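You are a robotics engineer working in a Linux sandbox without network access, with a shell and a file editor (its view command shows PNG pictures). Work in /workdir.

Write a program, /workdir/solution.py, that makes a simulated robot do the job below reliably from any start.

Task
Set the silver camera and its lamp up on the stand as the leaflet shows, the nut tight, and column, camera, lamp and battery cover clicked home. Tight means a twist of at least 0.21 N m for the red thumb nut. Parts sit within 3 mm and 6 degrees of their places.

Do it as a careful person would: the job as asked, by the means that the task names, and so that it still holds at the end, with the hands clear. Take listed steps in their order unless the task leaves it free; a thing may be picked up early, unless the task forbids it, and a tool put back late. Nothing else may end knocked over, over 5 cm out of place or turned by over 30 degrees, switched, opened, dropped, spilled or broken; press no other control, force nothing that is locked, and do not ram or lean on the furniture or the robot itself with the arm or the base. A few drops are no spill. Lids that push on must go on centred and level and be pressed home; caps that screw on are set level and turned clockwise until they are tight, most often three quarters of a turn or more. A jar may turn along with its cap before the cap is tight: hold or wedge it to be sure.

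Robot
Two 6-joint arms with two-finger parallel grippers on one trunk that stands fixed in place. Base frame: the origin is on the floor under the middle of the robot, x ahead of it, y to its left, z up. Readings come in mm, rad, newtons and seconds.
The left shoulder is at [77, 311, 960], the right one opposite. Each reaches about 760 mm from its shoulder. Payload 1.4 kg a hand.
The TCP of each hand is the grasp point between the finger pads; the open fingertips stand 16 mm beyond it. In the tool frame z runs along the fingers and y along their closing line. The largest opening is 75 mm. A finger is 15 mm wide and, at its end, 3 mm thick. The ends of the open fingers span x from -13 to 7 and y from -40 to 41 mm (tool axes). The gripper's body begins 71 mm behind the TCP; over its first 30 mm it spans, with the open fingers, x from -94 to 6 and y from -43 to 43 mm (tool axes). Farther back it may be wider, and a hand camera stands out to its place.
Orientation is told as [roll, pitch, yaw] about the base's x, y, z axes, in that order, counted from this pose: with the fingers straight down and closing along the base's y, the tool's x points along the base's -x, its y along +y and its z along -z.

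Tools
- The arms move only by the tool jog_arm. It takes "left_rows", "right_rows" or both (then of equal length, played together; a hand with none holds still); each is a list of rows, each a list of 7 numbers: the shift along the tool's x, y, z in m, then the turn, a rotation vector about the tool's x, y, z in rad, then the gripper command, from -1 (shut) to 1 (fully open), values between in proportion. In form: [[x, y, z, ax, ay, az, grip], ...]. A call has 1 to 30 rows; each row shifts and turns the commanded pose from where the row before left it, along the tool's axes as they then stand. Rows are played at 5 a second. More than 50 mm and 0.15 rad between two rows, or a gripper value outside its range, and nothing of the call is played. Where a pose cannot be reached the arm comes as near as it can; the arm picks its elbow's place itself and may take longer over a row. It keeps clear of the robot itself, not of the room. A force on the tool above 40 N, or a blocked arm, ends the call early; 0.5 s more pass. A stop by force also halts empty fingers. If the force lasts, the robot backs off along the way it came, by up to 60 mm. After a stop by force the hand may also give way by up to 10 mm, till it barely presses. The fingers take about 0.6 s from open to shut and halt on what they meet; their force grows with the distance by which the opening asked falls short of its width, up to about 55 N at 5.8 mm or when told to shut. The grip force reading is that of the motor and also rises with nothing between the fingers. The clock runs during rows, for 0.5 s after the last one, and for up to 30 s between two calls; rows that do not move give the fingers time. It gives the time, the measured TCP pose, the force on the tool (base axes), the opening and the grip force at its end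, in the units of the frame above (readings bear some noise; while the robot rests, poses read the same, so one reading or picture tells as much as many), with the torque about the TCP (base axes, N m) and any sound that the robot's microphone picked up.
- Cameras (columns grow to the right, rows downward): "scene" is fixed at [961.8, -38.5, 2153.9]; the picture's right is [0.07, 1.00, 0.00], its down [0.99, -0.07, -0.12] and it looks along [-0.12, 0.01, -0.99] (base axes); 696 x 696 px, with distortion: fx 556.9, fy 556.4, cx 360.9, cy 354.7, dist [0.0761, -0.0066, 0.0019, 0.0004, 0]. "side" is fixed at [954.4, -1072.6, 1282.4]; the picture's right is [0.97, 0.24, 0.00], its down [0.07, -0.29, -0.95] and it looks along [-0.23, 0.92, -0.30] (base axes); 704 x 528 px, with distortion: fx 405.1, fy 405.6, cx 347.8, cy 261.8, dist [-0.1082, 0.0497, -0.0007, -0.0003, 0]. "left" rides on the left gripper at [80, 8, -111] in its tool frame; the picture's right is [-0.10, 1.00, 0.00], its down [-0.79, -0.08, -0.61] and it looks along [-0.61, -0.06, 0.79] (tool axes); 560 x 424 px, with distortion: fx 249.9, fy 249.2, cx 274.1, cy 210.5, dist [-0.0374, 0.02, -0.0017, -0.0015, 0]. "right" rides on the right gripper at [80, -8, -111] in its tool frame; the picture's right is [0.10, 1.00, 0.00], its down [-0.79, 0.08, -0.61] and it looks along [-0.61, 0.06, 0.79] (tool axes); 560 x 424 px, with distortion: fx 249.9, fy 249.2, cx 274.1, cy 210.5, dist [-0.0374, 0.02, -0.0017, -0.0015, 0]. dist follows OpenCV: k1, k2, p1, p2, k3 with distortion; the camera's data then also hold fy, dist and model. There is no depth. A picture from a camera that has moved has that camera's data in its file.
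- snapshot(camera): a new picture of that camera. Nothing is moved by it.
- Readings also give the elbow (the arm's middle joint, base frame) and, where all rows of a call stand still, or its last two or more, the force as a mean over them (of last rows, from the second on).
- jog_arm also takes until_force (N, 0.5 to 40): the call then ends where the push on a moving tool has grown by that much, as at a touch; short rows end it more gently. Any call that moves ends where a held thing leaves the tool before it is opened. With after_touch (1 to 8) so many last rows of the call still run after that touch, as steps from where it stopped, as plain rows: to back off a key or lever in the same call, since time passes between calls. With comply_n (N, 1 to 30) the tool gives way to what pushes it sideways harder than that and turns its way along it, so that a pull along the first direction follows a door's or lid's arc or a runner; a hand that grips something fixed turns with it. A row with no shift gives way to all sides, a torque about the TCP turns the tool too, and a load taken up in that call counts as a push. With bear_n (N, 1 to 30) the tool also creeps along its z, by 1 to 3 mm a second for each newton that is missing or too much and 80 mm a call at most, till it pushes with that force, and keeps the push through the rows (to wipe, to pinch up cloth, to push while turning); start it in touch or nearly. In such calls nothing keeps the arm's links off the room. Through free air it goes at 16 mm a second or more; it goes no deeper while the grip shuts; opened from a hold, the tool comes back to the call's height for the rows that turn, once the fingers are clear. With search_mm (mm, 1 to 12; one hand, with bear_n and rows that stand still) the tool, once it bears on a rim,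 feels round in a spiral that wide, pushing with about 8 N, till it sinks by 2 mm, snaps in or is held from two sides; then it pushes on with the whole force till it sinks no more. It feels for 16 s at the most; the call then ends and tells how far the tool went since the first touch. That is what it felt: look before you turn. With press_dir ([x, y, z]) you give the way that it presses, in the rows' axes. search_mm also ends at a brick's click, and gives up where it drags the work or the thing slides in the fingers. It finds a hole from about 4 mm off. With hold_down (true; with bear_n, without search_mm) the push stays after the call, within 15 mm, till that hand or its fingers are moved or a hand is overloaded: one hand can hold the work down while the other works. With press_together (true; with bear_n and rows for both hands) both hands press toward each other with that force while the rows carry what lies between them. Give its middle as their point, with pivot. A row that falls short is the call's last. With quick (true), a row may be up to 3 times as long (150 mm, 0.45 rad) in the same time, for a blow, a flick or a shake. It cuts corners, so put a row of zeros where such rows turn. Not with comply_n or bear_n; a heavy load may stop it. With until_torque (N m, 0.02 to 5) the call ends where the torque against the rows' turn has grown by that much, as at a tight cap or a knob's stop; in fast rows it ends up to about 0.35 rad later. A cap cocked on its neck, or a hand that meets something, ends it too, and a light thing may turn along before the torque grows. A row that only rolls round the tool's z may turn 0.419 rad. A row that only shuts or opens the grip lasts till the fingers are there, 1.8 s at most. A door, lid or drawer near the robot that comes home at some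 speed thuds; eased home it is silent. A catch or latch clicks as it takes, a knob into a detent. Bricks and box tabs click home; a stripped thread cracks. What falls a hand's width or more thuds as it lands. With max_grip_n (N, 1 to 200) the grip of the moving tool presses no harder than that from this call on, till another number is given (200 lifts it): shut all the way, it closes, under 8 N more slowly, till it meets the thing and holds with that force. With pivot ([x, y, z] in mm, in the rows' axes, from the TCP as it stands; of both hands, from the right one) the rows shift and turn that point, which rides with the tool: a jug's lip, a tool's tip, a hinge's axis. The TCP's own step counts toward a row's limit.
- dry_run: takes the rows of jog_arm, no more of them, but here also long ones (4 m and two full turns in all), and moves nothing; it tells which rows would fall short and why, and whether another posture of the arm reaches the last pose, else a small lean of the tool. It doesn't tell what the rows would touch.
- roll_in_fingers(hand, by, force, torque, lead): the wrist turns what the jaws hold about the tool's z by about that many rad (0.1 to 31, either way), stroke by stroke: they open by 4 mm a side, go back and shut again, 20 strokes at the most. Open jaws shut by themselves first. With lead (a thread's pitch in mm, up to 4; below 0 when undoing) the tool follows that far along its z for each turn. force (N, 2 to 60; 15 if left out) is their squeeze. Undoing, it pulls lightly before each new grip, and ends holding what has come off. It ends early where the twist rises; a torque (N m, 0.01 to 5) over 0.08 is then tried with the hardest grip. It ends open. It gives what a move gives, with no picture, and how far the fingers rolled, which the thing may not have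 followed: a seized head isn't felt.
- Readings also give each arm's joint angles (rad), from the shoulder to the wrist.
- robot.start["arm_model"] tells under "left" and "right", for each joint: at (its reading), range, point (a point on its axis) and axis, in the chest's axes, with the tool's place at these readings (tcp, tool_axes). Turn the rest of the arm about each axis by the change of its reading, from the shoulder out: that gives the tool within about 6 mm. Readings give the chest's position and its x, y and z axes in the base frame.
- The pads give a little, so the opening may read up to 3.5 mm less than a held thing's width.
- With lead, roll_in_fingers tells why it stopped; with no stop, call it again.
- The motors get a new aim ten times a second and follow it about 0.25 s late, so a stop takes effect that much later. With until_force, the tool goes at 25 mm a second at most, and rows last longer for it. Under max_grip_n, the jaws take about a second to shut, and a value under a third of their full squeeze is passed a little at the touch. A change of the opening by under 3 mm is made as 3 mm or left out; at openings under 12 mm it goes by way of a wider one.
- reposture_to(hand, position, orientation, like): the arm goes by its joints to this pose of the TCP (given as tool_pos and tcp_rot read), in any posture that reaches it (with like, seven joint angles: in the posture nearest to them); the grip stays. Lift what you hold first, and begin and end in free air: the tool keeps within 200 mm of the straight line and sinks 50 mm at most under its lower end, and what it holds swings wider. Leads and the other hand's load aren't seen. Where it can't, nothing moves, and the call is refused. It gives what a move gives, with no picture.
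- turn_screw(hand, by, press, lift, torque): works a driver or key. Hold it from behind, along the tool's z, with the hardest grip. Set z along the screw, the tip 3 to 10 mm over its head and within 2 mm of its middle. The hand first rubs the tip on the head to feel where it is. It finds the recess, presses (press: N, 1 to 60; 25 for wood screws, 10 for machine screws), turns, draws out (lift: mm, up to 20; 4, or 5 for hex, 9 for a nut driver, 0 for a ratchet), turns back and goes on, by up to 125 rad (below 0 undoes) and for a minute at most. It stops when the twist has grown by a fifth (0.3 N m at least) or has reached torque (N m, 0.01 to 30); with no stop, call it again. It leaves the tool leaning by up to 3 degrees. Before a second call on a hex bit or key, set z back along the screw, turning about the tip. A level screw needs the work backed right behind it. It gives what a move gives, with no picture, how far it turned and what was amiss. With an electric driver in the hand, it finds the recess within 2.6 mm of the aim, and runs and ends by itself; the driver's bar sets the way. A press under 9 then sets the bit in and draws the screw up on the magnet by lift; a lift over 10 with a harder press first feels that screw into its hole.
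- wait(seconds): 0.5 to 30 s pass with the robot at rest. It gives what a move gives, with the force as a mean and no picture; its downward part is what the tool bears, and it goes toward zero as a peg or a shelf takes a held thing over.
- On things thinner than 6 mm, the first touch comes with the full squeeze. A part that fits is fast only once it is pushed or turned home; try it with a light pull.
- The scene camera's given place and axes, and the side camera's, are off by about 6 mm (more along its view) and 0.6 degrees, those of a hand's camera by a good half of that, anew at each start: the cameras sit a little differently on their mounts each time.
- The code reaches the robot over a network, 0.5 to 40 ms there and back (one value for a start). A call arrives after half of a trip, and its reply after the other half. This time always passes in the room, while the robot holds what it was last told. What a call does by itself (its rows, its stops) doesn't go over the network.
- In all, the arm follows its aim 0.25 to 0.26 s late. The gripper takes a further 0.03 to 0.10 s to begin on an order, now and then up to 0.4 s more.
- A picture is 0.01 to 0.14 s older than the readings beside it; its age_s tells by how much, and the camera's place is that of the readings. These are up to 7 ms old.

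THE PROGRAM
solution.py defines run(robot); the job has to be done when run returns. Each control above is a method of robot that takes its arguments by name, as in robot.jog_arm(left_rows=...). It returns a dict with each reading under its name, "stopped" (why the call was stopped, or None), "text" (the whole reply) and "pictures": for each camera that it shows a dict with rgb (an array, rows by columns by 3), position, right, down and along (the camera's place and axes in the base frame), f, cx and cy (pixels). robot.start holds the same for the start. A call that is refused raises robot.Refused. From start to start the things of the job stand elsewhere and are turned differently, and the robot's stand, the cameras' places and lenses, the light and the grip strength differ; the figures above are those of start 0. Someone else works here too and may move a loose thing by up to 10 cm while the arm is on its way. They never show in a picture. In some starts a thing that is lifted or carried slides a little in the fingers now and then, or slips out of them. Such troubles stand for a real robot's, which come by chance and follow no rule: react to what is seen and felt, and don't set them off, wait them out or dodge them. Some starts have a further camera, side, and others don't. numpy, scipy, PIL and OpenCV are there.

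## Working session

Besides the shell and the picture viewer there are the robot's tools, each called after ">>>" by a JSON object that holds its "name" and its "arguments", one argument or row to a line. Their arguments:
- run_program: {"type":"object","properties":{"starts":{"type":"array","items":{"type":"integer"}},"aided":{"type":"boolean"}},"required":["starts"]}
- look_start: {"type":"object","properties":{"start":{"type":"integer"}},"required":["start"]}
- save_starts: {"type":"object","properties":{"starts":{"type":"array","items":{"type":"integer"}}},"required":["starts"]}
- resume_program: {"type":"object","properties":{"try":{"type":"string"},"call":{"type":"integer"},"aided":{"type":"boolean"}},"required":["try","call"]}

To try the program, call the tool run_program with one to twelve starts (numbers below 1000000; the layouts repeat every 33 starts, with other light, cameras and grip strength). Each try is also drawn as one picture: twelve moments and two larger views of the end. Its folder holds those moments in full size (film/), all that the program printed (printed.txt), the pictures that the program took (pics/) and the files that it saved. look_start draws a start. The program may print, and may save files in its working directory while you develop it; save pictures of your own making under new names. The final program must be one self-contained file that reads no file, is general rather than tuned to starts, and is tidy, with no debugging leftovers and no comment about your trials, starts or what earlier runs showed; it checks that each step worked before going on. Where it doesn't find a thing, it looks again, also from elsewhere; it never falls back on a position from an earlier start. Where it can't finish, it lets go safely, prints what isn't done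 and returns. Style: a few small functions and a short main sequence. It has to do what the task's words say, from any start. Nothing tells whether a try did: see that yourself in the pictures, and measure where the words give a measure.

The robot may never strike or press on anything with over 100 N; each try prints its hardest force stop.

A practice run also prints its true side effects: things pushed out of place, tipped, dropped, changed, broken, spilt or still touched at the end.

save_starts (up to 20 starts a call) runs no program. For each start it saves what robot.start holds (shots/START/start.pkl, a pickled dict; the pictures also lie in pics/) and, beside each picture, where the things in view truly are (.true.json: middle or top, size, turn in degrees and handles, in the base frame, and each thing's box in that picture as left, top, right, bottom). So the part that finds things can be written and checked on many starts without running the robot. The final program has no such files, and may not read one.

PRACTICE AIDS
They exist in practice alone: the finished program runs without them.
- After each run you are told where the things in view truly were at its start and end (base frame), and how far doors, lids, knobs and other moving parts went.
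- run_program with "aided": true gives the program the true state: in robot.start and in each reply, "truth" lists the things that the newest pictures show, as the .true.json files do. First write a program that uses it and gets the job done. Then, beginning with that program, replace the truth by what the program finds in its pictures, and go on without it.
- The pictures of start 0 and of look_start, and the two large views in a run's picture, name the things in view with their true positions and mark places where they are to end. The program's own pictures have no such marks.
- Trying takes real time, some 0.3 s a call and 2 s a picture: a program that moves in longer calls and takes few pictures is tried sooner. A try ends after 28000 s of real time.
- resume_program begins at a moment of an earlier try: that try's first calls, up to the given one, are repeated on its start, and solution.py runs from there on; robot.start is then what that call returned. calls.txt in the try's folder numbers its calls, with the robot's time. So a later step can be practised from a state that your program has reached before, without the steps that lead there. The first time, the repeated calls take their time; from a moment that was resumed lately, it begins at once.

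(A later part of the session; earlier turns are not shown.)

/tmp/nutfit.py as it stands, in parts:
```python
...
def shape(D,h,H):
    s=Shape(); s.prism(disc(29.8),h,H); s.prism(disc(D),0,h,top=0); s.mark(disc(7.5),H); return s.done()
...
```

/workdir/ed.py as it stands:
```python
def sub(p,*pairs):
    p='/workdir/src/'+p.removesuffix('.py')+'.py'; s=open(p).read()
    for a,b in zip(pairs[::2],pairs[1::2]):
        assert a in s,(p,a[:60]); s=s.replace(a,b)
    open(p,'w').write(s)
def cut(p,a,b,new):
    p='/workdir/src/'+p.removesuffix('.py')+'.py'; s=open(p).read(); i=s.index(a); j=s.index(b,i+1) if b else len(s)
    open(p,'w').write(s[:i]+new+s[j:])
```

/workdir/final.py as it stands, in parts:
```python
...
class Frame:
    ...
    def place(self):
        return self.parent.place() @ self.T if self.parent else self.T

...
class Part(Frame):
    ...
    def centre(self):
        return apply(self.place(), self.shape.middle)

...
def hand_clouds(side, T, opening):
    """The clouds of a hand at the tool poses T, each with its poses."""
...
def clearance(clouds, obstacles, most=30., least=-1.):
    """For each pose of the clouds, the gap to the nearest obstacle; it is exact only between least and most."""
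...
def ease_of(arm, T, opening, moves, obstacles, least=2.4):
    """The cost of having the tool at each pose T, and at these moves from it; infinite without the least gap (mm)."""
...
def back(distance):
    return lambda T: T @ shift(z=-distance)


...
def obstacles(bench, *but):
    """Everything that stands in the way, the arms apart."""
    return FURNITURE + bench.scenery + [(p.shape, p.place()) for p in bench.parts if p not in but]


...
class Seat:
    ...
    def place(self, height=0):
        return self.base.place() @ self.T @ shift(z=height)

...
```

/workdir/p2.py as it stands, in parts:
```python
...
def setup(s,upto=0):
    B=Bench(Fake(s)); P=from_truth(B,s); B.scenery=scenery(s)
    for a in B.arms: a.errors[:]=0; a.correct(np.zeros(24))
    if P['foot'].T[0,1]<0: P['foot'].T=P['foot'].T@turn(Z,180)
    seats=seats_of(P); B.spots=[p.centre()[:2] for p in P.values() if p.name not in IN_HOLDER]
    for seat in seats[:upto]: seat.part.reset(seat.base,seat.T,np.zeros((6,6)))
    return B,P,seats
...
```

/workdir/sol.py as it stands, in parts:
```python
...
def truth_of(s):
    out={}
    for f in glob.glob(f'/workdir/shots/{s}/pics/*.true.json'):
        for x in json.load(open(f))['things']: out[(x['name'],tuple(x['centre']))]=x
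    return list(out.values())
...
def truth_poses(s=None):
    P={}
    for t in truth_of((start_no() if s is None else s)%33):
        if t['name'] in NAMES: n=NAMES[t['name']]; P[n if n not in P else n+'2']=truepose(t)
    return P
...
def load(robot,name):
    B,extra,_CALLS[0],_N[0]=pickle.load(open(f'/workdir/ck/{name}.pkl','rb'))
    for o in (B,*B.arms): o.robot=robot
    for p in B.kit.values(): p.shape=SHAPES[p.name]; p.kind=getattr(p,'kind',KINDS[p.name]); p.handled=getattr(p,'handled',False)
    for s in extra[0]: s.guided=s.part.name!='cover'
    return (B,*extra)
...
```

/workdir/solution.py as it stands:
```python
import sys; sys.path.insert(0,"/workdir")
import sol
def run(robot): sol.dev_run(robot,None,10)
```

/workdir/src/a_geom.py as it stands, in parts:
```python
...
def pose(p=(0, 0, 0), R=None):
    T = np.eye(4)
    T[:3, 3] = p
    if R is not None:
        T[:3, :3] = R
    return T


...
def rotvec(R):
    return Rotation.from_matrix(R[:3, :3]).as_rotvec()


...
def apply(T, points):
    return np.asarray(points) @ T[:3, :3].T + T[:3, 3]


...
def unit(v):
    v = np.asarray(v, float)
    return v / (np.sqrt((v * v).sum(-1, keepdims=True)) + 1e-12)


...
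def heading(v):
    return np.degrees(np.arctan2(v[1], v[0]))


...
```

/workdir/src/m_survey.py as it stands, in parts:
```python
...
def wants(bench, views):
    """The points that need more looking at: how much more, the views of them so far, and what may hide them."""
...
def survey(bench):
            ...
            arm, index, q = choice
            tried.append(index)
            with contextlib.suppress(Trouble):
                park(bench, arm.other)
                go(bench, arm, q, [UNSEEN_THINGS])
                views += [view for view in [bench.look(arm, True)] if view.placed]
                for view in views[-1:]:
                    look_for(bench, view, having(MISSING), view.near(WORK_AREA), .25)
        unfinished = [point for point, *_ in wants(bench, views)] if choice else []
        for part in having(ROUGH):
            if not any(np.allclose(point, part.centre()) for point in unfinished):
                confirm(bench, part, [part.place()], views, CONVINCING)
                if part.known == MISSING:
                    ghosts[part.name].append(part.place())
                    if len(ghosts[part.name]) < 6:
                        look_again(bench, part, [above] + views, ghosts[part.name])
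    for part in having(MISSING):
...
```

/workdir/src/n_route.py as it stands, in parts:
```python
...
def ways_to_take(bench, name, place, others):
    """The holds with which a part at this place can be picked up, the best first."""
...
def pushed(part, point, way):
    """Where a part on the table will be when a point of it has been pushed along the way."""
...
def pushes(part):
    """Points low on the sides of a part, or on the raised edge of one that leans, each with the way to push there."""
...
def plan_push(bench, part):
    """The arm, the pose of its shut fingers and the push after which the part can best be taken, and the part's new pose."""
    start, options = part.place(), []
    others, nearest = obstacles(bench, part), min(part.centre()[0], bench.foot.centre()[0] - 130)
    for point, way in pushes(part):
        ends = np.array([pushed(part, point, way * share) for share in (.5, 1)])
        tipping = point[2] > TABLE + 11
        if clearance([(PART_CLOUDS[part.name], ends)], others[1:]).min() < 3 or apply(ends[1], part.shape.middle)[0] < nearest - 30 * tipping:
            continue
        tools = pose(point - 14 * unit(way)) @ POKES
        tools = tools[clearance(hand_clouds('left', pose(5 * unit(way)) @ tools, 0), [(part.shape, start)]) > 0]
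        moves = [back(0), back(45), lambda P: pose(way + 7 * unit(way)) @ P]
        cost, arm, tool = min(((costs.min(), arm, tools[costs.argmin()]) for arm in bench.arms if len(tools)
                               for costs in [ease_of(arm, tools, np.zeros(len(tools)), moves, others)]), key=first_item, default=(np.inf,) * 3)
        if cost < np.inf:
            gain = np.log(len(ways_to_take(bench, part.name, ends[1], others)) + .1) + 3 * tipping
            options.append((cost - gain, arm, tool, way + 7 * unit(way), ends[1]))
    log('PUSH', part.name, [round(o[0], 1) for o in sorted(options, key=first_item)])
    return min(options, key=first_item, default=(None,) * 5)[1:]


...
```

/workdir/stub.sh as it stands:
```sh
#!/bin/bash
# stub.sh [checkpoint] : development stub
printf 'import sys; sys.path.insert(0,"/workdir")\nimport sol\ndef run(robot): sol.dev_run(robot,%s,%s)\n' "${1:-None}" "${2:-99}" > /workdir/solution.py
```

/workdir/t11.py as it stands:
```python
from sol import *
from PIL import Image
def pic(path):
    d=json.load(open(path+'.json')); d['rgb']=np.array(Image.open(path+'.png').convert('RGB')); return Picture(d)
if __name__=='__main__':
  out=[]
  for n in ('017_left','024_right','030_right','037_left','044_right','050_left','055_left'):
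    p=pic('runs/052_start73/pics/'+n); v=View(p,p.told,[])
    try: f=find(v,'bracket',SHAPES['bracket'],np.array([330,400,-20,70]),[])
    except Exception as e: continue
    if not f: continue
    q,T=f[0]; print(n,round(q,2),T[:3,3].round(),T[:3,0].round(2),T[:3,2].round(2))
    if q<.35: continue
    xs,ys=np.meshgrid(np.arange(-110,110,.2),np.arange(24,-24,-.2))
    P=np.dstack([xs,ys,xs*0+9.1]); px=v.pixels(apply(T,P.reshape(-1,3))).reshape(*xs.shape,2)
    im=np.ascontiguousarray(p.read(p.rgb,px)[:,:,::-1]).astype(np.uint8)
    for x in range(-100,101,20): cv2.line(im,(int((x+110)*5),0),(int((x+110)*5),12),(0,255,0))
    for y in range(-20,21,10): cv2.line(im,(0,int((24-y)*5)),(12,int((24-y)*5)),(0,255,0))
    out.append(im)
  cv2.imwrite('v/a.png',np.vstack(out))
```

View /workdir/v/a.png

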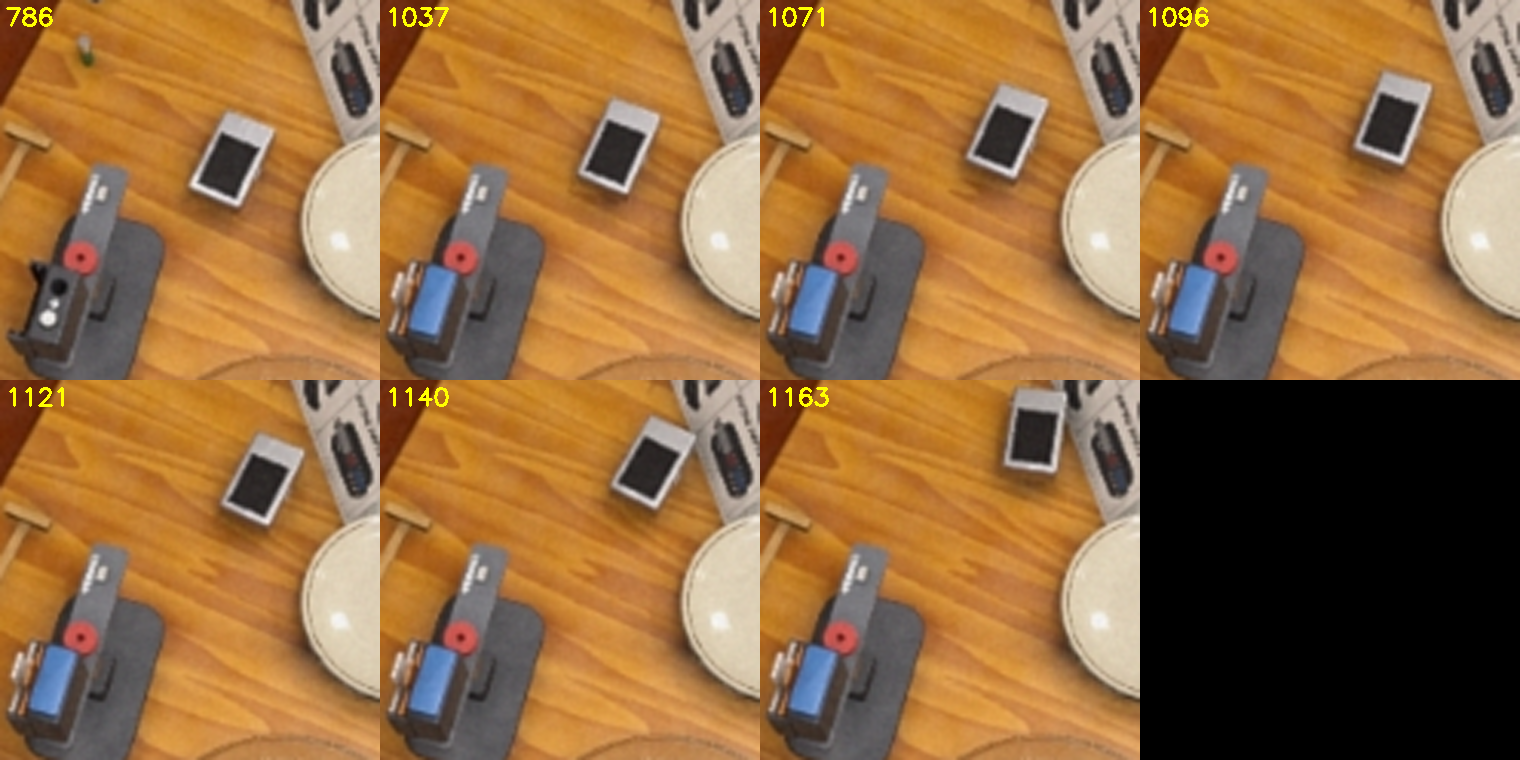

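```bash
cd /workdir && grep -A12 "^PUSH" runs/060_start91/log.txt | cut -c1-130 | grep -v "fit\|group"; grep "judge camera" runs/060_start91/log.txt; cat > t16.py <<'E'
from p2 import *
import sol
s=int(sys.argv[1]); B,P,seats=setup(s,9); part=P['camera']; others=obstacles(B,part); start=part.place()
print(len(ways_to_take(B,'camera',start,others)),part.centre())
for point,way in pushes(part):
    end=pushed(part,point,way)
    tools = pose(point - 14 * unit(way)) @ POKES
    tools = tools[clearance(hand_clouds('left', pose(5 * unit(way)) @ tools, 0), [(part.shape, start)]) > 0]
    moves = [back(0), back(45), lambda P: pose(way + 7 * unit(way)) @ P]
    c=[ease_of(a, tools, np.zeros(len(tools)), moves, others).min() for a in B.arms] if len(tools) else 0
    print((point-part.centre()).round(),way.round(),'turn %.0f'%(rotvec(end@inv(start))[2]/DEG),'gap %.0f'%clearance([(PART_CLOUDS['camera'],end[None])],others[1:],60)[0],np.round(c,1),len(ways_to_take(B,'camera',end,others)))
E
python t16.py 25; cat src/g_arm.py | sed -n 60,186p
```

```text
PUSH camera [np.float64(-6.7), np.float64(-6.3), np.float64(-6.2), np.float64(-6.0), np.float64(-6.0), np.float64(-5.9), np.float6
   go right 21 [62]
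   go left 21 [28, 18]
  pic o133 call 908
     settled 2 [-1.2 -0.9 -1.0 0.3 0.1 0.0]
  pic o134 call 912
     settled 0 [-1.1 -1.4 -1.3 0.3 0.1 0.0]
     settled 0 [-0.6 -0.7 0.3 0.3 -0.1 0.1]
   at grip 14 [0.6 0.7 -0.3 -0.3 0.1 -0.1] [-9.5 1.8 0.9]
   judge camera 4 best 0 390/0.77 276/0.57 79/0.36 [616.5 236.0 788.5]
   judge camera 3 best 0 398/0.70 377/0.68 12/0.27 [614.6 250.2 788.9]
7 [575. 233. 782.]
[ 0. 48. -3.] [  0. -25.   0.] turn 1 gap 25 [ 0. inf] 18
[ 0. 48. -3.] [  1. -42.   0.] turn 1 gap 11 [ 0. inf] 21
[-20.  48.  -3.] [  0. -25.   0.] turn 9 gap 32 [ 0. inf] 29
[-20.  48.  -3.] [  1. -42.   0.] turn 16 gap 31 [ 0. inf] 30
[20. 49. -3.] [  0. -25.   0.] turn -8 gap 26 [ 0. inf] 0
[20. 49. -3.] [  1. -42.   0.] turn -14 gap 15 [ 0. inf] 0
[-28.  -0.  -3.] [25.  0.  0.] turn -18 gap 22 [ 0. inf] 0
[-28.  -0.  -3.] [42.  1.  0.] turn -35 gap -4 [ 0. inf] 0
[-27. -34.  -3.] [25.  0.  0.] turn 24 gap 33 [ 0. inf] 24
[-27. -34.  -3.] [42.  1.  0.] turn 45 gap 21 [ 0. inf] 20
[-28.  33.  -3.] [25.  0.  0.] turn -23 gap 32 [ 0. inf] 0
[-28.  33.  -3.] [42.  1.  0.] turn -39 gap 17 [ 0. inf] 0
[  2. -48.  -3.] [-0. 25.  0.] turn -2 gap 53 [0.1 inf] 0
[  2. -48.  -3.] [-1. 42.  0.] turn -4 gap 40 [0.1 inf] 0
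[ 22. -48.  -3.] [-0. 25.  0.] turn 18 gap 57 [0.2 inf] 61
[ 22. -48.  -3.] [-1. 42.  0.] turn 34 gap 58 [0.2 inf] 29
[-18. -49.  -3.] [-0. 25.  0.] turn -19 gap 35 [inf inf] 0
[-18. -49.  -3.] [-1. 42.  0.] turn -36 gap 15 [inf inf] 10
[30.  1. -3.] [-25.  -0.   0.] turn 21 gap 30 [inf inf] 38
[30.  1. -3.] [-42.  -1.   0.] turn 42 gap 25 [inf inf] 30
[29. 34. -3.] [-25.  -0.   0.] turn 24 gap 38 [inf inf] 27
[29. 34. -3.] [-42.  -1.   0.] turn 41 gap 45 [inf inf] 24
[ 31. -33.  -3.] [-25.  -0.   0.] turn -27 gap 48 [inf inf] 8
[ 31. -33.  -3.] [-42.  -1.   0.] turn -50 gap 36 [inf inf] 7
    def jacobian(self):
        J = adjoint(inv(self.T)) @ self.parent.jacobian()
        J[:, self.slot] += self.J
        return J

    def solve(self, T):
        """The readings at which the tool would truly be at T, and their distance from the limits."""
        q, slack = self.chain.solve(inv(self.parent.place()) @ T)
        q = q - (self.angles - self.q)
        return q, np.minimum(slack, np.minimum(q - self.chain.range[:, 0], self.chain.range[:, 1] - q).min(-1))

    def pose_at(self, q):
        return self.parent.place() @ self.chain.forward(q + self.angles - self.q)

    def rows(self, aims):
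        poses = self.chain.forward(np.vstack([self.aim, aims]))
        return [[*map(float, twist_of(inv(a) @ b) * [.001, .001, .001, 1, 1, 1]), float(self.grip)] for a, b in zip(poses, poses[1:])]

    def command(self, aims, hold=1, **options):
        """Play joint aims as rows, splitting those that are too long."""
        fine, last = [], self.aim
        for aim in np.clip(aims, *(self.chain.range + [.004, -.004]).T):
            step = twist_of(inv(self.chain.forward(last)) @ self.chain.forward(aim))
            count = int(max(np.linalg.norm(step[:3]) / 44, np.linalg.norm(step[3:]) / .13)) + 1
            fine += list(np.linspace(last, aim, count + 1)[1:])
            last = aim
        fine += [last] * hold
        for i in range(0, len(fine), 30):
            reply = self.play(self.rows(fine[i:i + 30]), fine[i:i + 30][-1], **options)
            if reply['stopped'] or 'reach' in reply['text']:
                break
        return reply

    def play(self, rows, aim, **options):
        """Play rows that end at the aim. A stop sets the aims of both arms to where the arms are."""
        reply = self.robot.jog_arm(**{self.side + '_rows': rows}, **options)
        self.aim = aim
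        for arm in (self, self.other):
            arm.read(reply)
            if reply['stopped'] or arm is self and 'reach' in reply['text']:
                if arm is self: log('STOP', reply['stopped'], [l for l in reply['text'].split('\n') if 'reach' in l])
                arm.aim = arm.q
                arm.read(reply)
        return reply

    def effort(self, force, at=np.eye(4)):
        """How far the aims must lead to push with this force (N, room axes) at the frame `at` of the tool."""
        J = adjoint(inv(at)) @ self.chain.jacobian(self.angles)
        return J[:3].T @ (self.place() @ at)[:3, :3].T @ force / 1000 / STIFFNESS

    def neutral(self):
        """The lead that just carries the load."""
        lead = np.array([0, -.003, 0, 0, 0, 0])
        if self.held:
            lead += self.effort(Z * WEIGHT[self.held.name], inv(self.place()) @ self.held.place() @ pose(self.held.shape.middle))
        return lead

    def follow(self, postures, push=np.zeros(3), **options):
        """Go through postures, each aim leading by what the joint's friction will hold back."""
        aims, last, neutral = [], self.q, self.neutral() + self.effort(push)
        lead = np.clip(self.aim - self.q - neutral, -self.lag, self.lag)
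        for q in postures:
            lead = np.clip(lead + 8 * (q - last), -self.lag, self.lag)
            aims.append(q + lead + neutral)
            last = q
        return self.command(aims, **options)

    def aim_for(self, goal, at, force):
        """The aim that leads the frame `at` toward a near goal, pushing with the force as well."""
        q = self.solve(goal @ inv(at))[0]
        return q + self.lag * np.tanh((q - self.q) / .002) + self.neutral() + self.effort(np.array(force, float), at)

    def bear(self, goal, at, force, rows=3):
        return self.command(np.linspace(self.aim, self.aim_for(goal, at, force), rows + 1)[1:])

    def line(self, T, step=25, **options):
        start = self.place()
        way = twist_of(inv(start) @ T)
        count = int(max(np.linalg.norm(way[:3]), 220 * np.linalg.norm(way[3:])) / step) + 1
        return self.follow(self.solve(np.array([blend(start, T, s) for s in np.linspace(0, 1, count + 1)[1:]]))[0], **options)

    def set_grip(self, opening, **options):
        self.grip = np.clip(opening / 37.5 - 1, -1, 1)
        return self.command([self.aim], hold=3, **options)

    def close_gently(self, width):
        """Narrow the fingers, a few millimetres a row, until they just touch a thing of this width."""
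        grips = np.arange(width - .5, self.opening - 2, 3.5)[::-1] / 37.5 - 1
        if len(grips) and width > 12:
            self.grip = grips[-1]
            self.play([[0] * 6 + [float(grip)] for grip in grips], self.aim)

    def doubt(self, degrees):
        """Allow that the joints stand so much farther from their readings than was believed."""
        self.loosen(np.diag([0] * 18 + [(degrees * DEG) ** 2] * 6))

    def settle(self, goal, at=np.eye(4), tolerance=(1, 1, 1.5, 1.5, 1.5, 1), tries=6):
        """Bring the frame `at` of the tool onto the goal, using the stickiest joints least."""
        scale = 1 / (np.array(tolerance) * [1, 1, 1, DEG, DEG, DEG])
        leads = {way: self.neutral() + way * self.lag for way in (1, -1)}
        for k in range(tries + 1):
            error = twist_of(inv(self.place() @ at) @ goal) * scale
            if abs(error).max() < 1 or k == tries:
                log('     settled', k, error / scale / [1, 1, 1, DEG, DEG, DEG], *(['q', self.q * 100, 'lead', (self.aim - self.q - self.neutral()) * 1000, self.wrench] if abs(error).max() > 2.5 else []))
                return abs(error).max() < 1
            J = adjoint(inv(at)) @ self.chain.jacobian(self.angles) * scale[:, None]
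            options = []
            for moving in list(itertools.product((0, 1), repeat=6))[1:]:
                used = J * moving
                step = np.linalg.solve(used.T @ used + np.eye(6) * 300, used.T @ error)
                options.append((((error - used @ step) ** 2).sum() + ((used * JUMP) ** 2).sum(), step))
            step, before = min(options, key=lambda option: option[0])[1], self.q
            lead = np.where(step > 0, leads[1], np.where(step < 0, leads[-1], (leads[1] + leads[-1]) / 2))
            self.command(np.linspace(self.q + lead, self.q + step + lead, 3)[1:], hold=0)
            if VERBOSE: log('       dq', (self.q - before) * 1000, 'want', step * 1000, 'lead', (self.aim - self.q - self.neutral()) * 1000, self.wrench[:3])
            for way in (1, -1):
                stuck = abs(self.q - before) < .0015
                leads[way] += (way * step > 0) * np.where(stuck, step + way * .002, .8 * (before + step - self.q))

    def resync(self):
        """Rows are relative, so the robot's aim drifts from ours; set both to where the arm is."""
        told = self.chain.forward(self.q) @ FINGERS_DOWN
        with contextlib.suppress(self.robot.Refused):
            reply = self.robot.reposture_to(hand=self.side, position=told[:3, 3].tolist(), like=np.insert(self.q, 2, 0).tolist(),
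                                            orientation=Rotation.from_matrix(told[:3, :3]).as_euler('xyz').tolist())
            self.aim = self.q
            self.read(reply)
```

```bash
cd /workdir && python - <<'E'
from ed import *
sub('n_route','''        if clearance([(PART_CLOUDS[part.name], ends)], others[1:]).min() < 3 or apply(ends[1], part.shape.middle)[0] < nearest - 30 * tipping:
            continue
''','''        room = min(clearance([(PART_CLOUDS[part.name], ends)], others[1:]).min(), clearance([(PART_CLOUDS[part.name], ends[1:])], bench.scenery)[0] - 12)
        if room < 3 or apply(ends[1], part.shape.middle)[0] < nearest - 30 * tipping:
            continue
''',"+ .1) + 3 * tipping","+ .1) + 3 * tipping + RANDOM.uniform(0, 1)","[round(o[0], 1) for o in sorted(options, key=first_item)]","[('%.1f' % o[0], o[3].round().tolist()) for o in sorted(options, key=first_item)][:3]")
E
./stub.sh None -1
```

```text
(no output)
```

>>> {"name": "run_program", "arguments": {
  "starts": [92,93,95,82,96,97,98,76]
}}

```text
start 92: the program ran to its end; ended at 233 s after 51 calls; force stops 0; side effects: none; picture: runs/061_start92/film.png
truly, at the start (base frame, mm): photo stand foot middle [517.0, -10.0, 782.0], turned -100.0 degrees; camera bracket middle [402.0, -19.0, 782.0], turned -88.0 degrees; green battery middle [348.0, -301.0, 785.0], turned 122.0 degrees; green battery middle [584.0, -293.0, 785.0], turned 122.0 degrees; amber filter middle [393.0, -195.0, 807.0], turned -91.0 degrees; white diffuser middle [395.0, -285.0, 816.0], turned -91.0 degrees; square column middle [474.0, -180.0, 831.0], turned -91.0 degrees; red thumb nut middle [350.0, 317.0, 768.0], turned -133.0 degrees; silver camera middle [556.0, 170.0, 782.0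], turned 89.0 degrees; black photo lamp middle [459.0, 157.0, 784.0], turned 121.0 degrees; blue battery cover middle [366.0, 174.0, 766.0], turned -75.0 degrees; camera parts holder middle [429.0, -240.0, 771.0], turned -91.0 degrees; bracket rest middle [402.0, -19.0, 767.0], turned -88.0 degrees; photo stand leaflet middle [605.0, 478.0, 893.0], turned -48.0 degrees
truly, at the end (base frame, mm): photo stand foot middle [517.0, -10.0, 782.0], turned -100.0 degrees; camera bracket middle [402.0, -19.0, 782.0], turned -88.0 degrees; green battery middle [348.0, -301.0, 785.0], turned 122.0 degrees; green battery middle [584.0, -293.0, 785.0], turned 122.0 degrees; amber filter middle [393.0, -195.0, 807.0], turned -91.0 degrees; white diffuser middle [395.0, -285.0, 816.0], turned -91.0 degrees; square column middle [474.0, -180.0, 831.0], turned -91.0 degrees; red thumb nut middle [350.0, 317.0, 768.0], turned -133.0 degrees; silver camera middle [556.0, 170.0, 782.0], turned 89.0 degrees; black photo lamp middle [459.0, 157.0, 784.0], turned 121.0 degrees; blue battery cover middle [366.0, 174.0, 766.0], turned -75.0 degrees; camera parts holder middle [429.0, -240.0, 771.0], turned -91.0 degrees; blue washing bowl middle [540.0, -480.0, 801.0], turned 0.0 degrees; photo stand leaflet middle [605.0, 478.0, 893.0], turned -48.0 degrees

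start 93: the program ran to its end; ended at 521 s after 113 calls; force stops 0; side effects: none; picture: runs/061_start93/film.png
truly, at the start (base frame, mm): photo stand foot middle [534.0, -15.0, 782.0], turned -81.0 degrees; camera bracket middle [368.0, 16.0, 782.0], turned -93.0 degrees; green battery middle [515.0, -343.0, 785.0], turned -153.0 degrees; green battery middle [592.0, -289.0, 785.0], turned -6.0 degrees; amber filter middle [405.0, -180.0, 807.0], turned -90.0 degrees; white diffuser middle [408.0, -270.0, 816.0], turned -90.0 degrees; square column middle [486.0, -165.0, 831.0], turned -90.0 degrees; red thumb nut middle [358.0, 192.0, 768.0], turned -137.0 degrees; silver camera middle [532.0, 168.0, 782.0], turned 1.0 degrees; black photo lamp middle [435.0, 233.0, 795.0], turned -101.0 degrees; blue battery cover middle [354.0, 363.0, 766.0], turned 96.0 degrees; photo stand leaflet middle [605.0, 478.0, 893.0], turned -48.0 degrees; blue washing bowl middle [540.0, -480.0, 801.0], turned 0.0 degrees; camera parts holder middle [441.0, -225.0, 771.0], turned -90.0 degrees
truly, at the end (base frame, mm): photo stand foot middle [534.0, -15.0, 782.0], turned -81.0 degrees; camera bracket middle [368.0, 16.0, 782.0], turned -93.0 degrees; green battery middle [515.0, -343.0, 785.0], turned -153.0 degrees; green battery middle [592.0, -289.0, 785.0], turned -6.0 degrees; amber filter middle [405.0, -180.0, 807.0], turned -90.0 degrees; white diffuser middle [408.0, -270.0, 816.0], turned -90.0 degrees; square column middle [486.0, -165.0, 831.0], turned -90.0 degrees; red thumb nut middle [358.0, 192.0, 768.0], turned -137.0 degrees; silver camera middle [532.0, 168.0, 782.0], turned 1.0 degrees; black photo lamp middle [435.0,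 233.0, 795.0], turned -101.0 degrees; blue battery cover middle [354.0, 363.0, 766.0], turned 96.0 degrees; camera parts holder middle [441.0, -225.0, 771.0], turned -90.0 degrees; blue washing bowl middle [540.0, -480.0, 801.0], turned 0.0 degrees; photo stand leaflet middle [605.0, 478.0, 893.0], turned -48.0 degrees; bracket rest middle [368.0, 16.0, 767.0], turned -93.0 degrees

start 95: the program ran to its end; ended at 353 s after 115 calls; force stops 0; side effects: none; picture: runs/061_start95/film.png
truly, at the start (base frame, mm): photo stand foot middle [542.0, -29.0, 782.0], turned -91.0 degrees; camera bracket middle [441.0, -40.0, 782.0], turned -90.0 degrees; green battery middle [386.0, -214.0, 785.0], turned 74.0 degrees; green battery middle [616.0, -226.0, 785.0], turned 78.0 degrees; amber filter middle [464.0, -245.0, 807.0], turned -95.0 degrees; white diffuser middle [459.0, -335.0, 816.0], turned -95.0 degrees; square column middle [546.0, -238.0, 831.0], turned -95.0 degrees; red thumb nut middle [441.0, 95.0, 768.0], turned -90.0 degrees; silver camera middle [634.0, 150.0, 790.0], turned -90.0 degrees; black photo lamp middle [413.0, 164.0, 784.0], turned 21.0 degrees; blue battery cover middle [521.0, 142.0, 766.0], turned 89.0 degrees; photo stand leaflet middle [655.0, 428.0, 893.0], turned -48.0 degrees; camera parts holder middle [496.0, -293.0, 771.0], turned -95.0 degrees; blue washing bowl middle [590.0, -530.0, 801.0], turned 0.0 degrees
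truly, at the end (base frame, mm): photo stand foot middle [542.0, -29.0, 782.0], turned -91.0 degrees; camera bracket middle [441.0, -40.0, 782.0], turned -90.0 degrees; green battery middle [386.0, -214.0, 785.0], turned 74.0 degrees; green battery middle [616.0, -226.0, 785.0], turned 78.0 degrees; amber filter middle [464.0, -245.0, 807.0], turned -95.0 degrees; white diffuser middle [459.0, -335.0, 816.0], turned -95.0 degrees; square column middle [546.0, -238.0, 831.0], turned -95.0 degrees; red thumb nut middle [441.0, 95.0, 768.0], turned -90.0 degrees; silver camera middle [634.0, 150.0, 790.0], turned -90.0 degrees; black photo lamp middle [413.0, 164.0, 784.0], turned 21.0 degrees; blue battery cover middle [521.0, 142.0, 766.0], turned 89.0 degrees; camera parts holder middle [496.0, -293.0, 771.0], turned -95.0 degrees; photo stand leaflet middle [655.0, 428.0, 893.0], turned -48.0 degrees; bracket rest middle [441.0, -40.0, 767.0], turned -90.0 degrees

start 82: the program ran to its end; ended at 189 s after 39 calls; force stops 0; side effects: none; picture: runs/061_start82/film.png
truly, at the start (base frame, mm): photo stand foot middle [437.0, 20.0, 782.0], turned -85.0 degrees; camera bracket middle [276.0, -1.0, 782.0], turned -87.0 degrees; green battery middle [357.0, -127.0, 785.0], turned -30.0 degrees; green battery middle [320.0, -130.0, 785.0], turned -104.0 degrees; amber filter middle [269.0, -215.0, 807.0], turned -90.0 degrees; white diffuser middle [271.0, -305.0, 816.0], turned -90.0 degrees; square column middle [350.0, -200.0, 831.0], turned -90.0 degrees; red thumb nut middle [365.0, 145.0, 768.0], turned -91.0 degrees; silver camera middle [463.0, 193.0, 790.0], turned -85.0 degrees; black photo lamp middle [395.0, 235.0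, 795.0], turned -93.0 degrees; blue battery cover middle [281.0, 199.0, 766.0], turned -115.0 degrees; bracket rest middle [279.0, 17.0, 767.0], turned -93.0 degrees; camera parts holder middle [305.0, -260.0, 771.0], turned -90.0 degrees; glass cake dome middle [670.0, -130.0, 862.0], turned 0.0 degrees; side plate middle [660.0, 190.0, 789.0], turned -25.0 degrees; side plate middle [660.0, 190.0, 782.0], turned 2.0 degrees
truly, at the end (base frame, mm): photo stand foot middle [437.0, 20.0, 782.0], turned -85.0 degrees; camera bracket middle [276.0, -1.0, 782.0], turned -87.0 degrees; green battery middle [357.0, -127.0, 785.0], turned -30.0 degrees; green battery middle [320.0, -130.0, 785.0], turned -104.0 degrees; amber filter middle [269.0, -215.0, 807.0], turned -90.0 degrees; white diffuser middle [271.0, -305.0, 816.0], turned -90.0 degrees; square column middle [350.0, -200.0, 831.0], turned -90.0 degrees; red thumb nut middle [365.0, 145.0, 768.0], turned -91.0 degrees; silver camera middle [463.0, 193.0, 790.0], turned -85.0 degrees; black photo lamp middle [395.0, 235.0, 795.0], turned -93.0 degrees; blue battery cover middle [281.0, 199.0, 766.0], turned -115.0 degrees; camera parts holder middle [305.0, -260.0, 771.0], turned -90.0 degrees; photo stand leaflet middle [505.0, 478.0, 893.0], turned -48.0 degrees; blue washing bowl middle [440.0, -480.0, 801.0], turned 0.0 degrees; bracket rest middle [279.0, 17.0, 767.0], turned -93.0 degrees

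start 96: the program ran to its end; ended at 195 s after 45 calls; force stops 0; side effects: none; picture: runs/061_start96/film.png
truly, at the start (base frame, mm): photo stand foot middle [522.0, 14.0, 782.0], turned -93.0 degrees; camera bracket middle [379.0, 3.0, 782.0], turned -82.0 degrees; green battery middle [547.0, -333.0, 785.0], turned 70.0 degrees; green battery middle [536.0, -123.0, 785.0], turned 102.0 degrees; amber filter middle [380.0, -177.0, 807.0], turned -88.0 degrees; white diffuser middle [387.0, -267.0, 816.0], turned -88.0 degrees; square column middle [461.0, -159.0, 831.0], turned -88.0 degrees; red thumb nut middle [392.0, 157.0, 768.0], turned 45.0 degrees; silver camera middle [568.0, 188.0, 790.0], turned -86.0 degrees; black photo lamp middle [425.0, 237.0, 795.0], turned -87.0 degrees; blue battery cover middle [337.0, 175.0, 766.0], turned -94.0 degrees; camera parts holder middle [418.0, -221.0, 771.0], turned -88.0 degrees; bracket rest middle [379.0, 3.0, 767.0], turned -82.0 degrees; blue washing bowl middle [540.0, -480.0, 801.0], turned 0.0 degrees; glass cake dome middle [770.0, -130.0, 862.0], turned 0.0 degrees
truly, at the end (base frame, mm): photo stand foot middle [522.0, 14.0, 782.0], turned -93.0 degrees; camera bracket middle [379.0, 3.0, 782.0], turned -82.0 degrees; green battery middle [547.0, -333.0, 785.0], turned 70.0 degrees; green battery middle [536.0, -123.0, 785.0], turned 102.0 degrees; amber filter middle [380.0, -177.0, 807.0], turned -88.0 degrees; white diffuser middle [387.0, -267.0, 816.0], turned -88.0 degrees; square column middle [461.0, -159.0, 831.0], turned -88.0 degrees; red thumb nut middle [392.0, 157.0, 768.0], turned 45.0 degrees; silver camera middle [568.0, 188.0, 790.0], turned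 -86.0 degrees; black photo lamp middle [425.0, 237.0, 795.0], turned -87.0 degrees; blue battery cover middle [337.0, 175.0, 766.0], turned -94.0 degrees; camera parts holder middle [418.0, -221.0, 771.0], turned -88.0 degrees; blue washing bowl middle [540.0, -480.0, 801.0], turned 0.0 degrees; photo stand leaflet middle [605.0, 478.0, 893.0], turned -48.0 degrees

start 97: the program ran to its end; ended at 360 s after 65 calls; force stops 0; side effects: none; picture: runs/061_start97/film.png
truly, at the start (base frame, mm): photo stand foot middle [522.0, -12.0, 782.0], turned -102.0 degrees; camera bracket middle [382.0, 40.0, 782.0], turned -104.0 degrees; green battery middle [350.0, -327.0, 785.0], turned 10.0 degrees; green battery middle [565.0, -343.0, 785.0], turned 158.0 degrees; amber filter middle [405.0, -180.0, 807.0], turned -90.0 degrees; white diffuser middle [408.0, -270.0, 816.0], turned -90.0 degrees; square column middle [486.0, -165.0, 831.0], turned -90.0 degrees; red thumb nut middle [492.0, 147.0, 768.0], turned -28.0 degrees; silver camera middle [584.0, 171.0, 790.0], turned -85.0 degrees; black photo lamp middle [459.0, 234.0, 795.0], turned -75.0 degrees; blue battery cover middle [386.0, 198.0, 766.0], turned 71.0 degrees; photo stand leaflet middle [605.0, 478.0, 893.0], turned -48.0 degrees; blue washing bowl middle [540.0, -480.0, 801.0], turned 0.0 degrees; camera parts holder middle [441.0, -225.0, 771.0], turned -90.0 degrees
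truly, at the end (base frame, mm): photo stand foot middle [522.0, -12.0, 782.0], turned -102.0 degrees; camera bracket middle [382.0, 40.0, 782.0], turned -104.0 degrees; green battery middle [350.0, -327.0, 785.0], turned 10.0 degrees; green battery middle [565.0, -343.0, 785.0], turned 158.0 degrees; amber filter middle [405.0, -180.0, 807.0], turned -90.0 degrees; white diffuser middle [408.0, -270.0, 816.0], turned -90.0 degrees; square column middle [486.0, -165.0, 831.0], turned -90.0 degrees; red thumb nut middle [492.0, 147.0, 768.0], turned -28.0 degrees; silver camera middle [622.0, 221.0, 790.0], turned -88.0 degrees; black photo lamp middle [459.0, 234.0, 795.0], turned -75.0 degrees; blue battery cover middle [386.0, 198.0, 766.0], turned 71.0 degrees; camera parts holder middle [441.0, -225.0, 771.0], turned -90.0 degrees; blue washing bowl middle [540.0, -480.0, 801.0], turned 0.0 degrees; photo stand leaflet middle [605.0, 478.0, 893.0], turned -48.0 degrees; bracket rest middle [382.0, 40.0, 767.0], turned -104.0 degrees

start 98: the program ran to its end; ended at 270 s after 86 calls; force stops 0; side effects: none; picture: runs/061_start98/film.png
truly, at the start (base frame, mm): photo stand foot middle [506.0, -58.0, 782.0], turned -91.0 degrees; camera bracket middle [391.0, -40.0, 782.0], turned -90.0 degrees; green battery middle [590.0, -81.0, 785.0], turned 62.0 degrees; green battery middle [356.0, -176.0, 785.0], turned -15.0 degrees; amber filter middle [461.0, -239.0, 807.0], turned -97.0 degrees; white diffuser middle [454.0, -328.0, 816.0], turned -97.0 degrees; square column middle [544.0, -234.0, 831.0], turned -97.0 degrees; red thumb nut middle [378.0, 121.0, 768.0], turned 156.0 degrees; silver camera middle [559.0, 120.0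, 782.0], turned 74.0 degrees; black photo lamp middle [457.0, 150.0, 784.0], turned -172.0 degrees; blue battery cover middle [368.0, 235.0, 766.0], turned -111.0 degrees; bracket rest middle [391.0, -40.0, 767.0], turned -90.0 degrees; camera parts holder middle [492.0, -288.0, 771.0], turned -97.0 degrees
truly, at the end (base frame, mm): photo stand foot middle [506.0, -58.0, 782.0], turned -91.0 degrees; camera bracket middle [391.0, -40.0, 782.0], turned -90.0 degrees; green battery middle [386.0, 170.0, 785.0], turned 98.0 degrees; green battery middle [356.0, -176.0, 785.0], turned -15.0 degrees; amber filter middle [461.0, -239.0, 807.0], turned -97.0 degrees; white diffuser middle [454.0, -328.0, 816.0], turned -97.0 degrees; square column middle [544.0, -234.0, 831.0], turned -97.0 degrees; red thumb nut middle [378.0, 121.0, 768.0], turned 156.0 degrees; silver camera middle [559.0, 120.0, 782.0], turned 74.0 degrees; black photo lamp middle [457.0, 150.0, 784.0], turned -172.0 degrees; blue battery cover middle [368.0, 235.0, 766.0], turned -111.0 degrees; camera parts holder middle [492.0, -288.0, 771.0], turned -97.0 degrees; photo stand leaflet middle [605.0, 428.0, 893.0], turned -48.0 degrees; blue washing bowl middle [540.0, -530.0, 801.0], turned 0.0 degrees; bracket rest middle [391.0, -40.0, 767.0], turned -90.0 degrees

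start 76: the program ran to its end; ended at 198 s after 44 calls; force stops 0; side effects: none; picture: runs/061_start76/film.png
truly, at the start (base frame, mm): photo stand foot middle [519.0, -92.0, 782.0], turned -101.0 degrees; camera bracket middle [397.0, -103.0, 782.0], turned -84.0 degrees; green battery middle [507.0, -217.0, 785.0], turned -3.0 degrees; green battery middle [504.0, -438.0, 785.0], turned 49.0 degrees; amber filter middle [401.0, -292.0, 807.0], turned -94.0 degrees; white diffuser middle [397.0, -381.0, 816.0], turned -94.0 degrees; square column middle [483.0, -282.0, 831.0], turned -94.0 degrees; red thumb nut middle [448.0, 57.0, 768.0], turned 115.0 degrees; silver camera middle [541.0, 89.0, 782.0], turned -152.0 degrees; black photo lamp middle [442.0, 140.0, 795.0], turned -90.0 degrees; blue battery cover middle [351.0, 249.0, 766.0], turned 65.0 degrees; bracket rest middle [397.0, -103.0, 767.0], turned -84.0 degrees; camera parts holder middle [434.0, -339.0, 771.0], turned -94.0 degrees
truly, at the end (base frame, mm): photo stand foot middle [519.0, -92.0, 782.0], turned -101.0 degrees; camera bracket middle [397.0, -103.0, 782.0], turned -84.0 degrees; green battery middle [507.0, -217.0, 785.0], turned -3.0 degrees; green battery middle [504.0, -438.0, 785.0], turned 49.0 degrees; amber filter middle [401.0, -292.0, 807.0], turned -94.0 degrees; white diffuser middle [397.0, -381.0, 816.0], turned -94.0 degrees; square column middle [483.0, -282.0, 831.0], turned -94.0 degrees; red thumb nut middle [448.0, 57.0, 768.0], turned 115.0 degrees; silver camera middle [541.0, 89.0, 782.0], turned -152.0 degrees; black photo lamp middle [442.0, 140.0, 795.0], turned -90.0 degrees; blue battery cover middle [351.0, 249.0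, 766.0], turned 65.0 degrees; camera parts holder middle [434.0, -339.0, 771.0], turned -94.0 degrees; bracket rest middle [397.0, -103.0, 767.0], turned -84.0 degrees; photo stand leaflet middle [608.0, 386.0, 893.0], turned -49.0 degrees; blue washing bowl middle [540.0, -580.0, 801.0], turned 0.0 degrees
```

```bash
cd /workdir && for s in 92 93 95 82 96 97 98 76; do echo "## $s"; grep -E "pic o|REPORT|judge (battery|camera)|found (battery|camera)|TROUB|PUSH" runs/061_start$s/log.txt | awk '/pic o/{p=$2;next} {print p,$0}' | sed 's/  */ /g; s/\.[0-9] / /g' | cut -c1-100 | head -$([ $s = 93 -o $s = 95 -o $s = 97 ] && echo 22 || echo 0); grep REPORT runs/061_start$s/log.txt; done
```

```text
## 92
REPORT 92 off [-0. -9.] calls 49 pics 11
## 93
 found camera 0.68 [529 207 788.7]
 found battery 0.21 [770 342 767.0]
o005 found battery 0.72 [587 -281 760.1]
o007 judge camera 4 best 0 313/0.68 283/0.65 -15/0.23 [529 208 788.6]
o013 judge battery 4 best 0 98/0.80 91/0.76 50/0.54 [587 -281 760.1]
o029 judge battery 4 best 0 -12/0.12 [770 342 767.0]
o029 found battery 0.69 [509 -334 760.0] again
o029 judge battery 4 best 0 92/0.73 85/0.70 80/0.67 [509 -334 760.0]
o029 REPORT 93 off [ 3. -9.] calls 111 pics 29
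REPORT 93 off [ 3. -9.] calls 111 pics 29
## 95
 found camera 0.40 [636 145 760.0]
o001 found battery 0.84 [380 -219 760.0]
o001 found battery 0.56 [378 -211 760.0]
o030 judge camera 4 best 2 342/0.61 340/0.61 97/0.40 [643 143 760.0]
o030 judge battery 0 best 0 0/0.00 [378 -211 760.0]
o030 found battery 0.67 [603 -232 767.0] again
o030 judge battery 4 best 0 170/0.82 119/0.64 15/0.30 [380 -219 760.0]
o030 judge battery 4 best 4 61/0.74 42/0.60 22/0.51 [612 -235 760.1]
o030 REPORT 95 off [3. 8.] lamp(7,1) camera(6,0) calls 113 pics 30
REPORT 95 off [3. 8.] lamp(7,1) camera(6,0) calls 113 pics 30
## 82
REPORT 82 off [15.  4.] calls 37 pics 7
## 96
REPORT 96 off [11. 14.] calls 43 pics 10
## 97
 found camera 0.36 [575 187 760.0]
o006 found battery 0.59 [345 -314 760.0]
o006 found battery 0.30 [334 -312 760.0]
o007 judge battery 2 best 0 10/0.36 8/0.36 -1/0.23 [334 -312 760.0]
o007 found battery 0.69 [563 -326 760.1] again
o008 judge battery 3 best 0 62/0.71 47/0.61 34/0.54 [345 -314 760.0]
o009 judge battery 4 best 0 66/0.75 38/0.54 11/0.35 [563 -326 760.1]
o010 judge camera 4 best 5 138/0.37 17/0.27 -38/0.20 [578 190 760.0]
o010 found camera 0.48 [640 322 788.8] again
o010 judge camera 0 best 0 0/0.00 [640 322 788.8]
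o010 found camera 0.37 [524 386 788.8] again
o013 judge camera 4 best 5 -48/0.20 -73/0.17 -94/0.13 [556 395 760.0]
o013 found camera 0.33 [615 240 759.8] again
o014 judge camera 4 best 0 136/0.39 118/0.37 -45/0.21 [615 240 759.8]
o014 found camera 0.27 [229 -228 760.0] again
o015 judge camera 4 best 0 -188/0.08 [229 -228 760.0]
o015 found camera 0.31 [742 353 760.0] again
o016 judge camera 4 best 0 -12/0.15 -13/0.15 -13/0.14 [742 353 760.0]
o016 judge camera 4 best 1 -62/0.16 -70/0.16 -78/0.14 [588 189 789.0]
o016 judge camera 0 best 0 0/0.00 [640 322 788.8]
o016 judge camera 4 best 2 -12/0.24 -30/0.21 -30/0.22 [582 381 760.0]
o016 judge camera 4 best 0 136/0.39 118/0.37 -45/0.21 [615 240 759.8]
REPORT 97 off [ 10. -16.] holder(5,1) camera(63,0) battery(7,1) battery2(7,1) diffuser(5,2) calls 63 pics 16
## 98
REPORT 98 off [-5. 11.] battery2(5,0) calls 41 pics 8
## 76
REPORT 76 off [-2.  4.] calls 42 pics 8
```

```bash
cd /workdir && rm -f v/a.png && python - <<'E'
from t11 import *
B,_,_,_=pickle.load(open('ck/061_76_-1.pkl','rb'))
print([(round(s.radius),T[:3,3].round(),round(heading(T[:3,0]))) for s,T in B.scenery])
print([ (x['name'],x['centre'],x['yaw'],x.get('size')) for x in truth_of(76%33) if 'leaf' in x['name']], truth_poses(76)['foot'][:3,3])
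ims=[]
for f in sorted(glob.glob('runs/061_start76/film/*.png'))[:12:2]:
    im=cv2.imread(f); ims.append(cv2.resize(im,(520,390)))
cv2.imwrite('v/a.png',np.vstack([np.hstack(ims[:3]),np.hstack(ims[3:])]))
E
grep -v "fit\|judge\|found" runs/061_start76/log.txt | cut -c1-150 | head -30; head -12 runs/061_start76/calls.txt | tr '\n' ';'
```

```text
[(266, array([608., 388., 761.]), -49), (102, array([763.,  87., 760.]), 0), (118, array([ 543., -591.,  760.]), 0), (182, array([ 777., -234.,  760.]), 0)]
[('photo stand leaflet', [608.0, 386.0, 893.0], -49.0, [420.0, 193.0, 265.0])] [519.  -92.  759.5]
   go left 40 [56]
   go right 40 [32]
   go right 40 [49]
   group bracket q 0.55 n 1443 s 0.8 [-10.3 -4.5 -5.9 0.7 0.8 -0.3]
  pic o001 call 9
   go right 30 [48]
   go left 40 [45]
   group lamp q 0.58 n 1324 s 0.6 [-2.1 -10.4 -6.6 -1.5 0.6 1.1]
  pic o002 call 14
   go left 31 [44]
   go right 37 [24]
   group holder q 0.55 n 1334 s 1.3 [3.6 -1.4 2.2 1.3 -0.8 -0.6]
  pic o003 call 19
   go right 30 [24]
   go left 40 [63]
   group lamp q 0.55 n 975 s 1.5 [0.3 -2.4 -1.5 -0.2 0.4 0.5]
  pic o004 call 24
   go left 31 [62]
   go right 35 [27, 40]
   group bracket q 0.58 n 950 s 1.0 [0.1 -0.5 -2.1 -0.4 -0.0 -0.3]
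  pic o005 call 30
   go right 22 [23]
   group camera q 0.63 n 749 s 1.4 [-1.9 2.5 -0.4 -0.4 -0.2 0.2]
  pic o006 call 33
   go right 23 [47, 11]
   group column q 0.57 n 726 s 0.7 [1.5 -1.1 -0.1 -0.2 0.3 0.1]
  pic o007 call 37
   go right 23 [51]
   go left 28 [30]
   group lamp q 0.54 n 924 s 1.0 [-2.7 3.3 0.6 -0.2 0.1 0.5]
1 0.8 s snapshot;2 9.0 s reposture_to;3 14.6 s jog_arm;4 15.3 s reposture_to;5 19.2 s jog_arm;6 19.3 s snapshot;7 38.5 s reposture_to;8 43.8 s jog_arm;9 43.8 s snapshot;10 48.9 s reposture_to;11 53.9 s jog_arm;12 54.6 s reposture_to;
```

View /workdir/v/a.png

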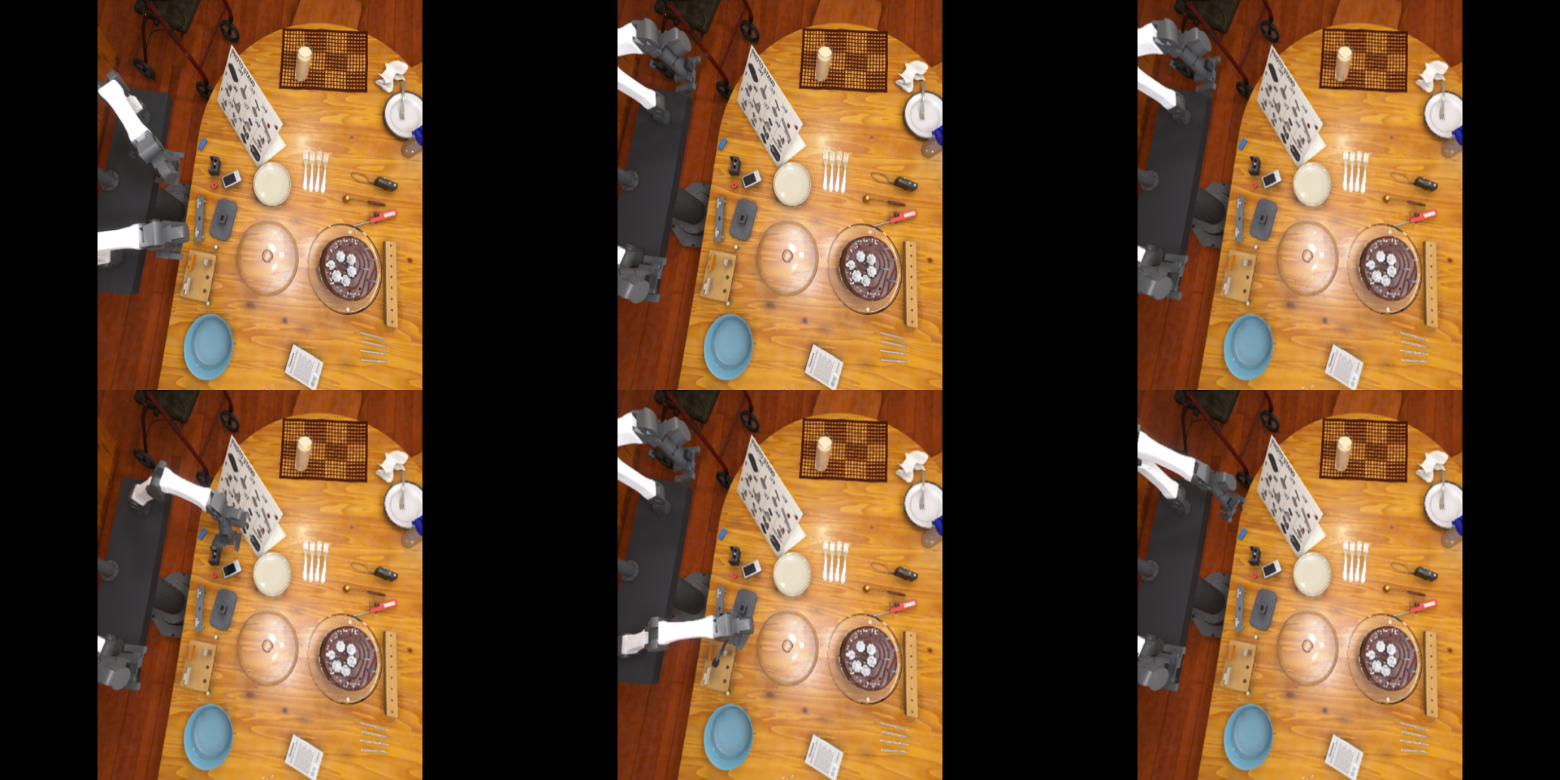

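```bash
cd /workdir && python - <<'E'
from ed import *
sub('m_survey',"wants(bench, views)] if choice else []","wants(bench, views)] if choice and len(tried) % 10 else []")
E
./stub.sh
```

```text
(no output)
```

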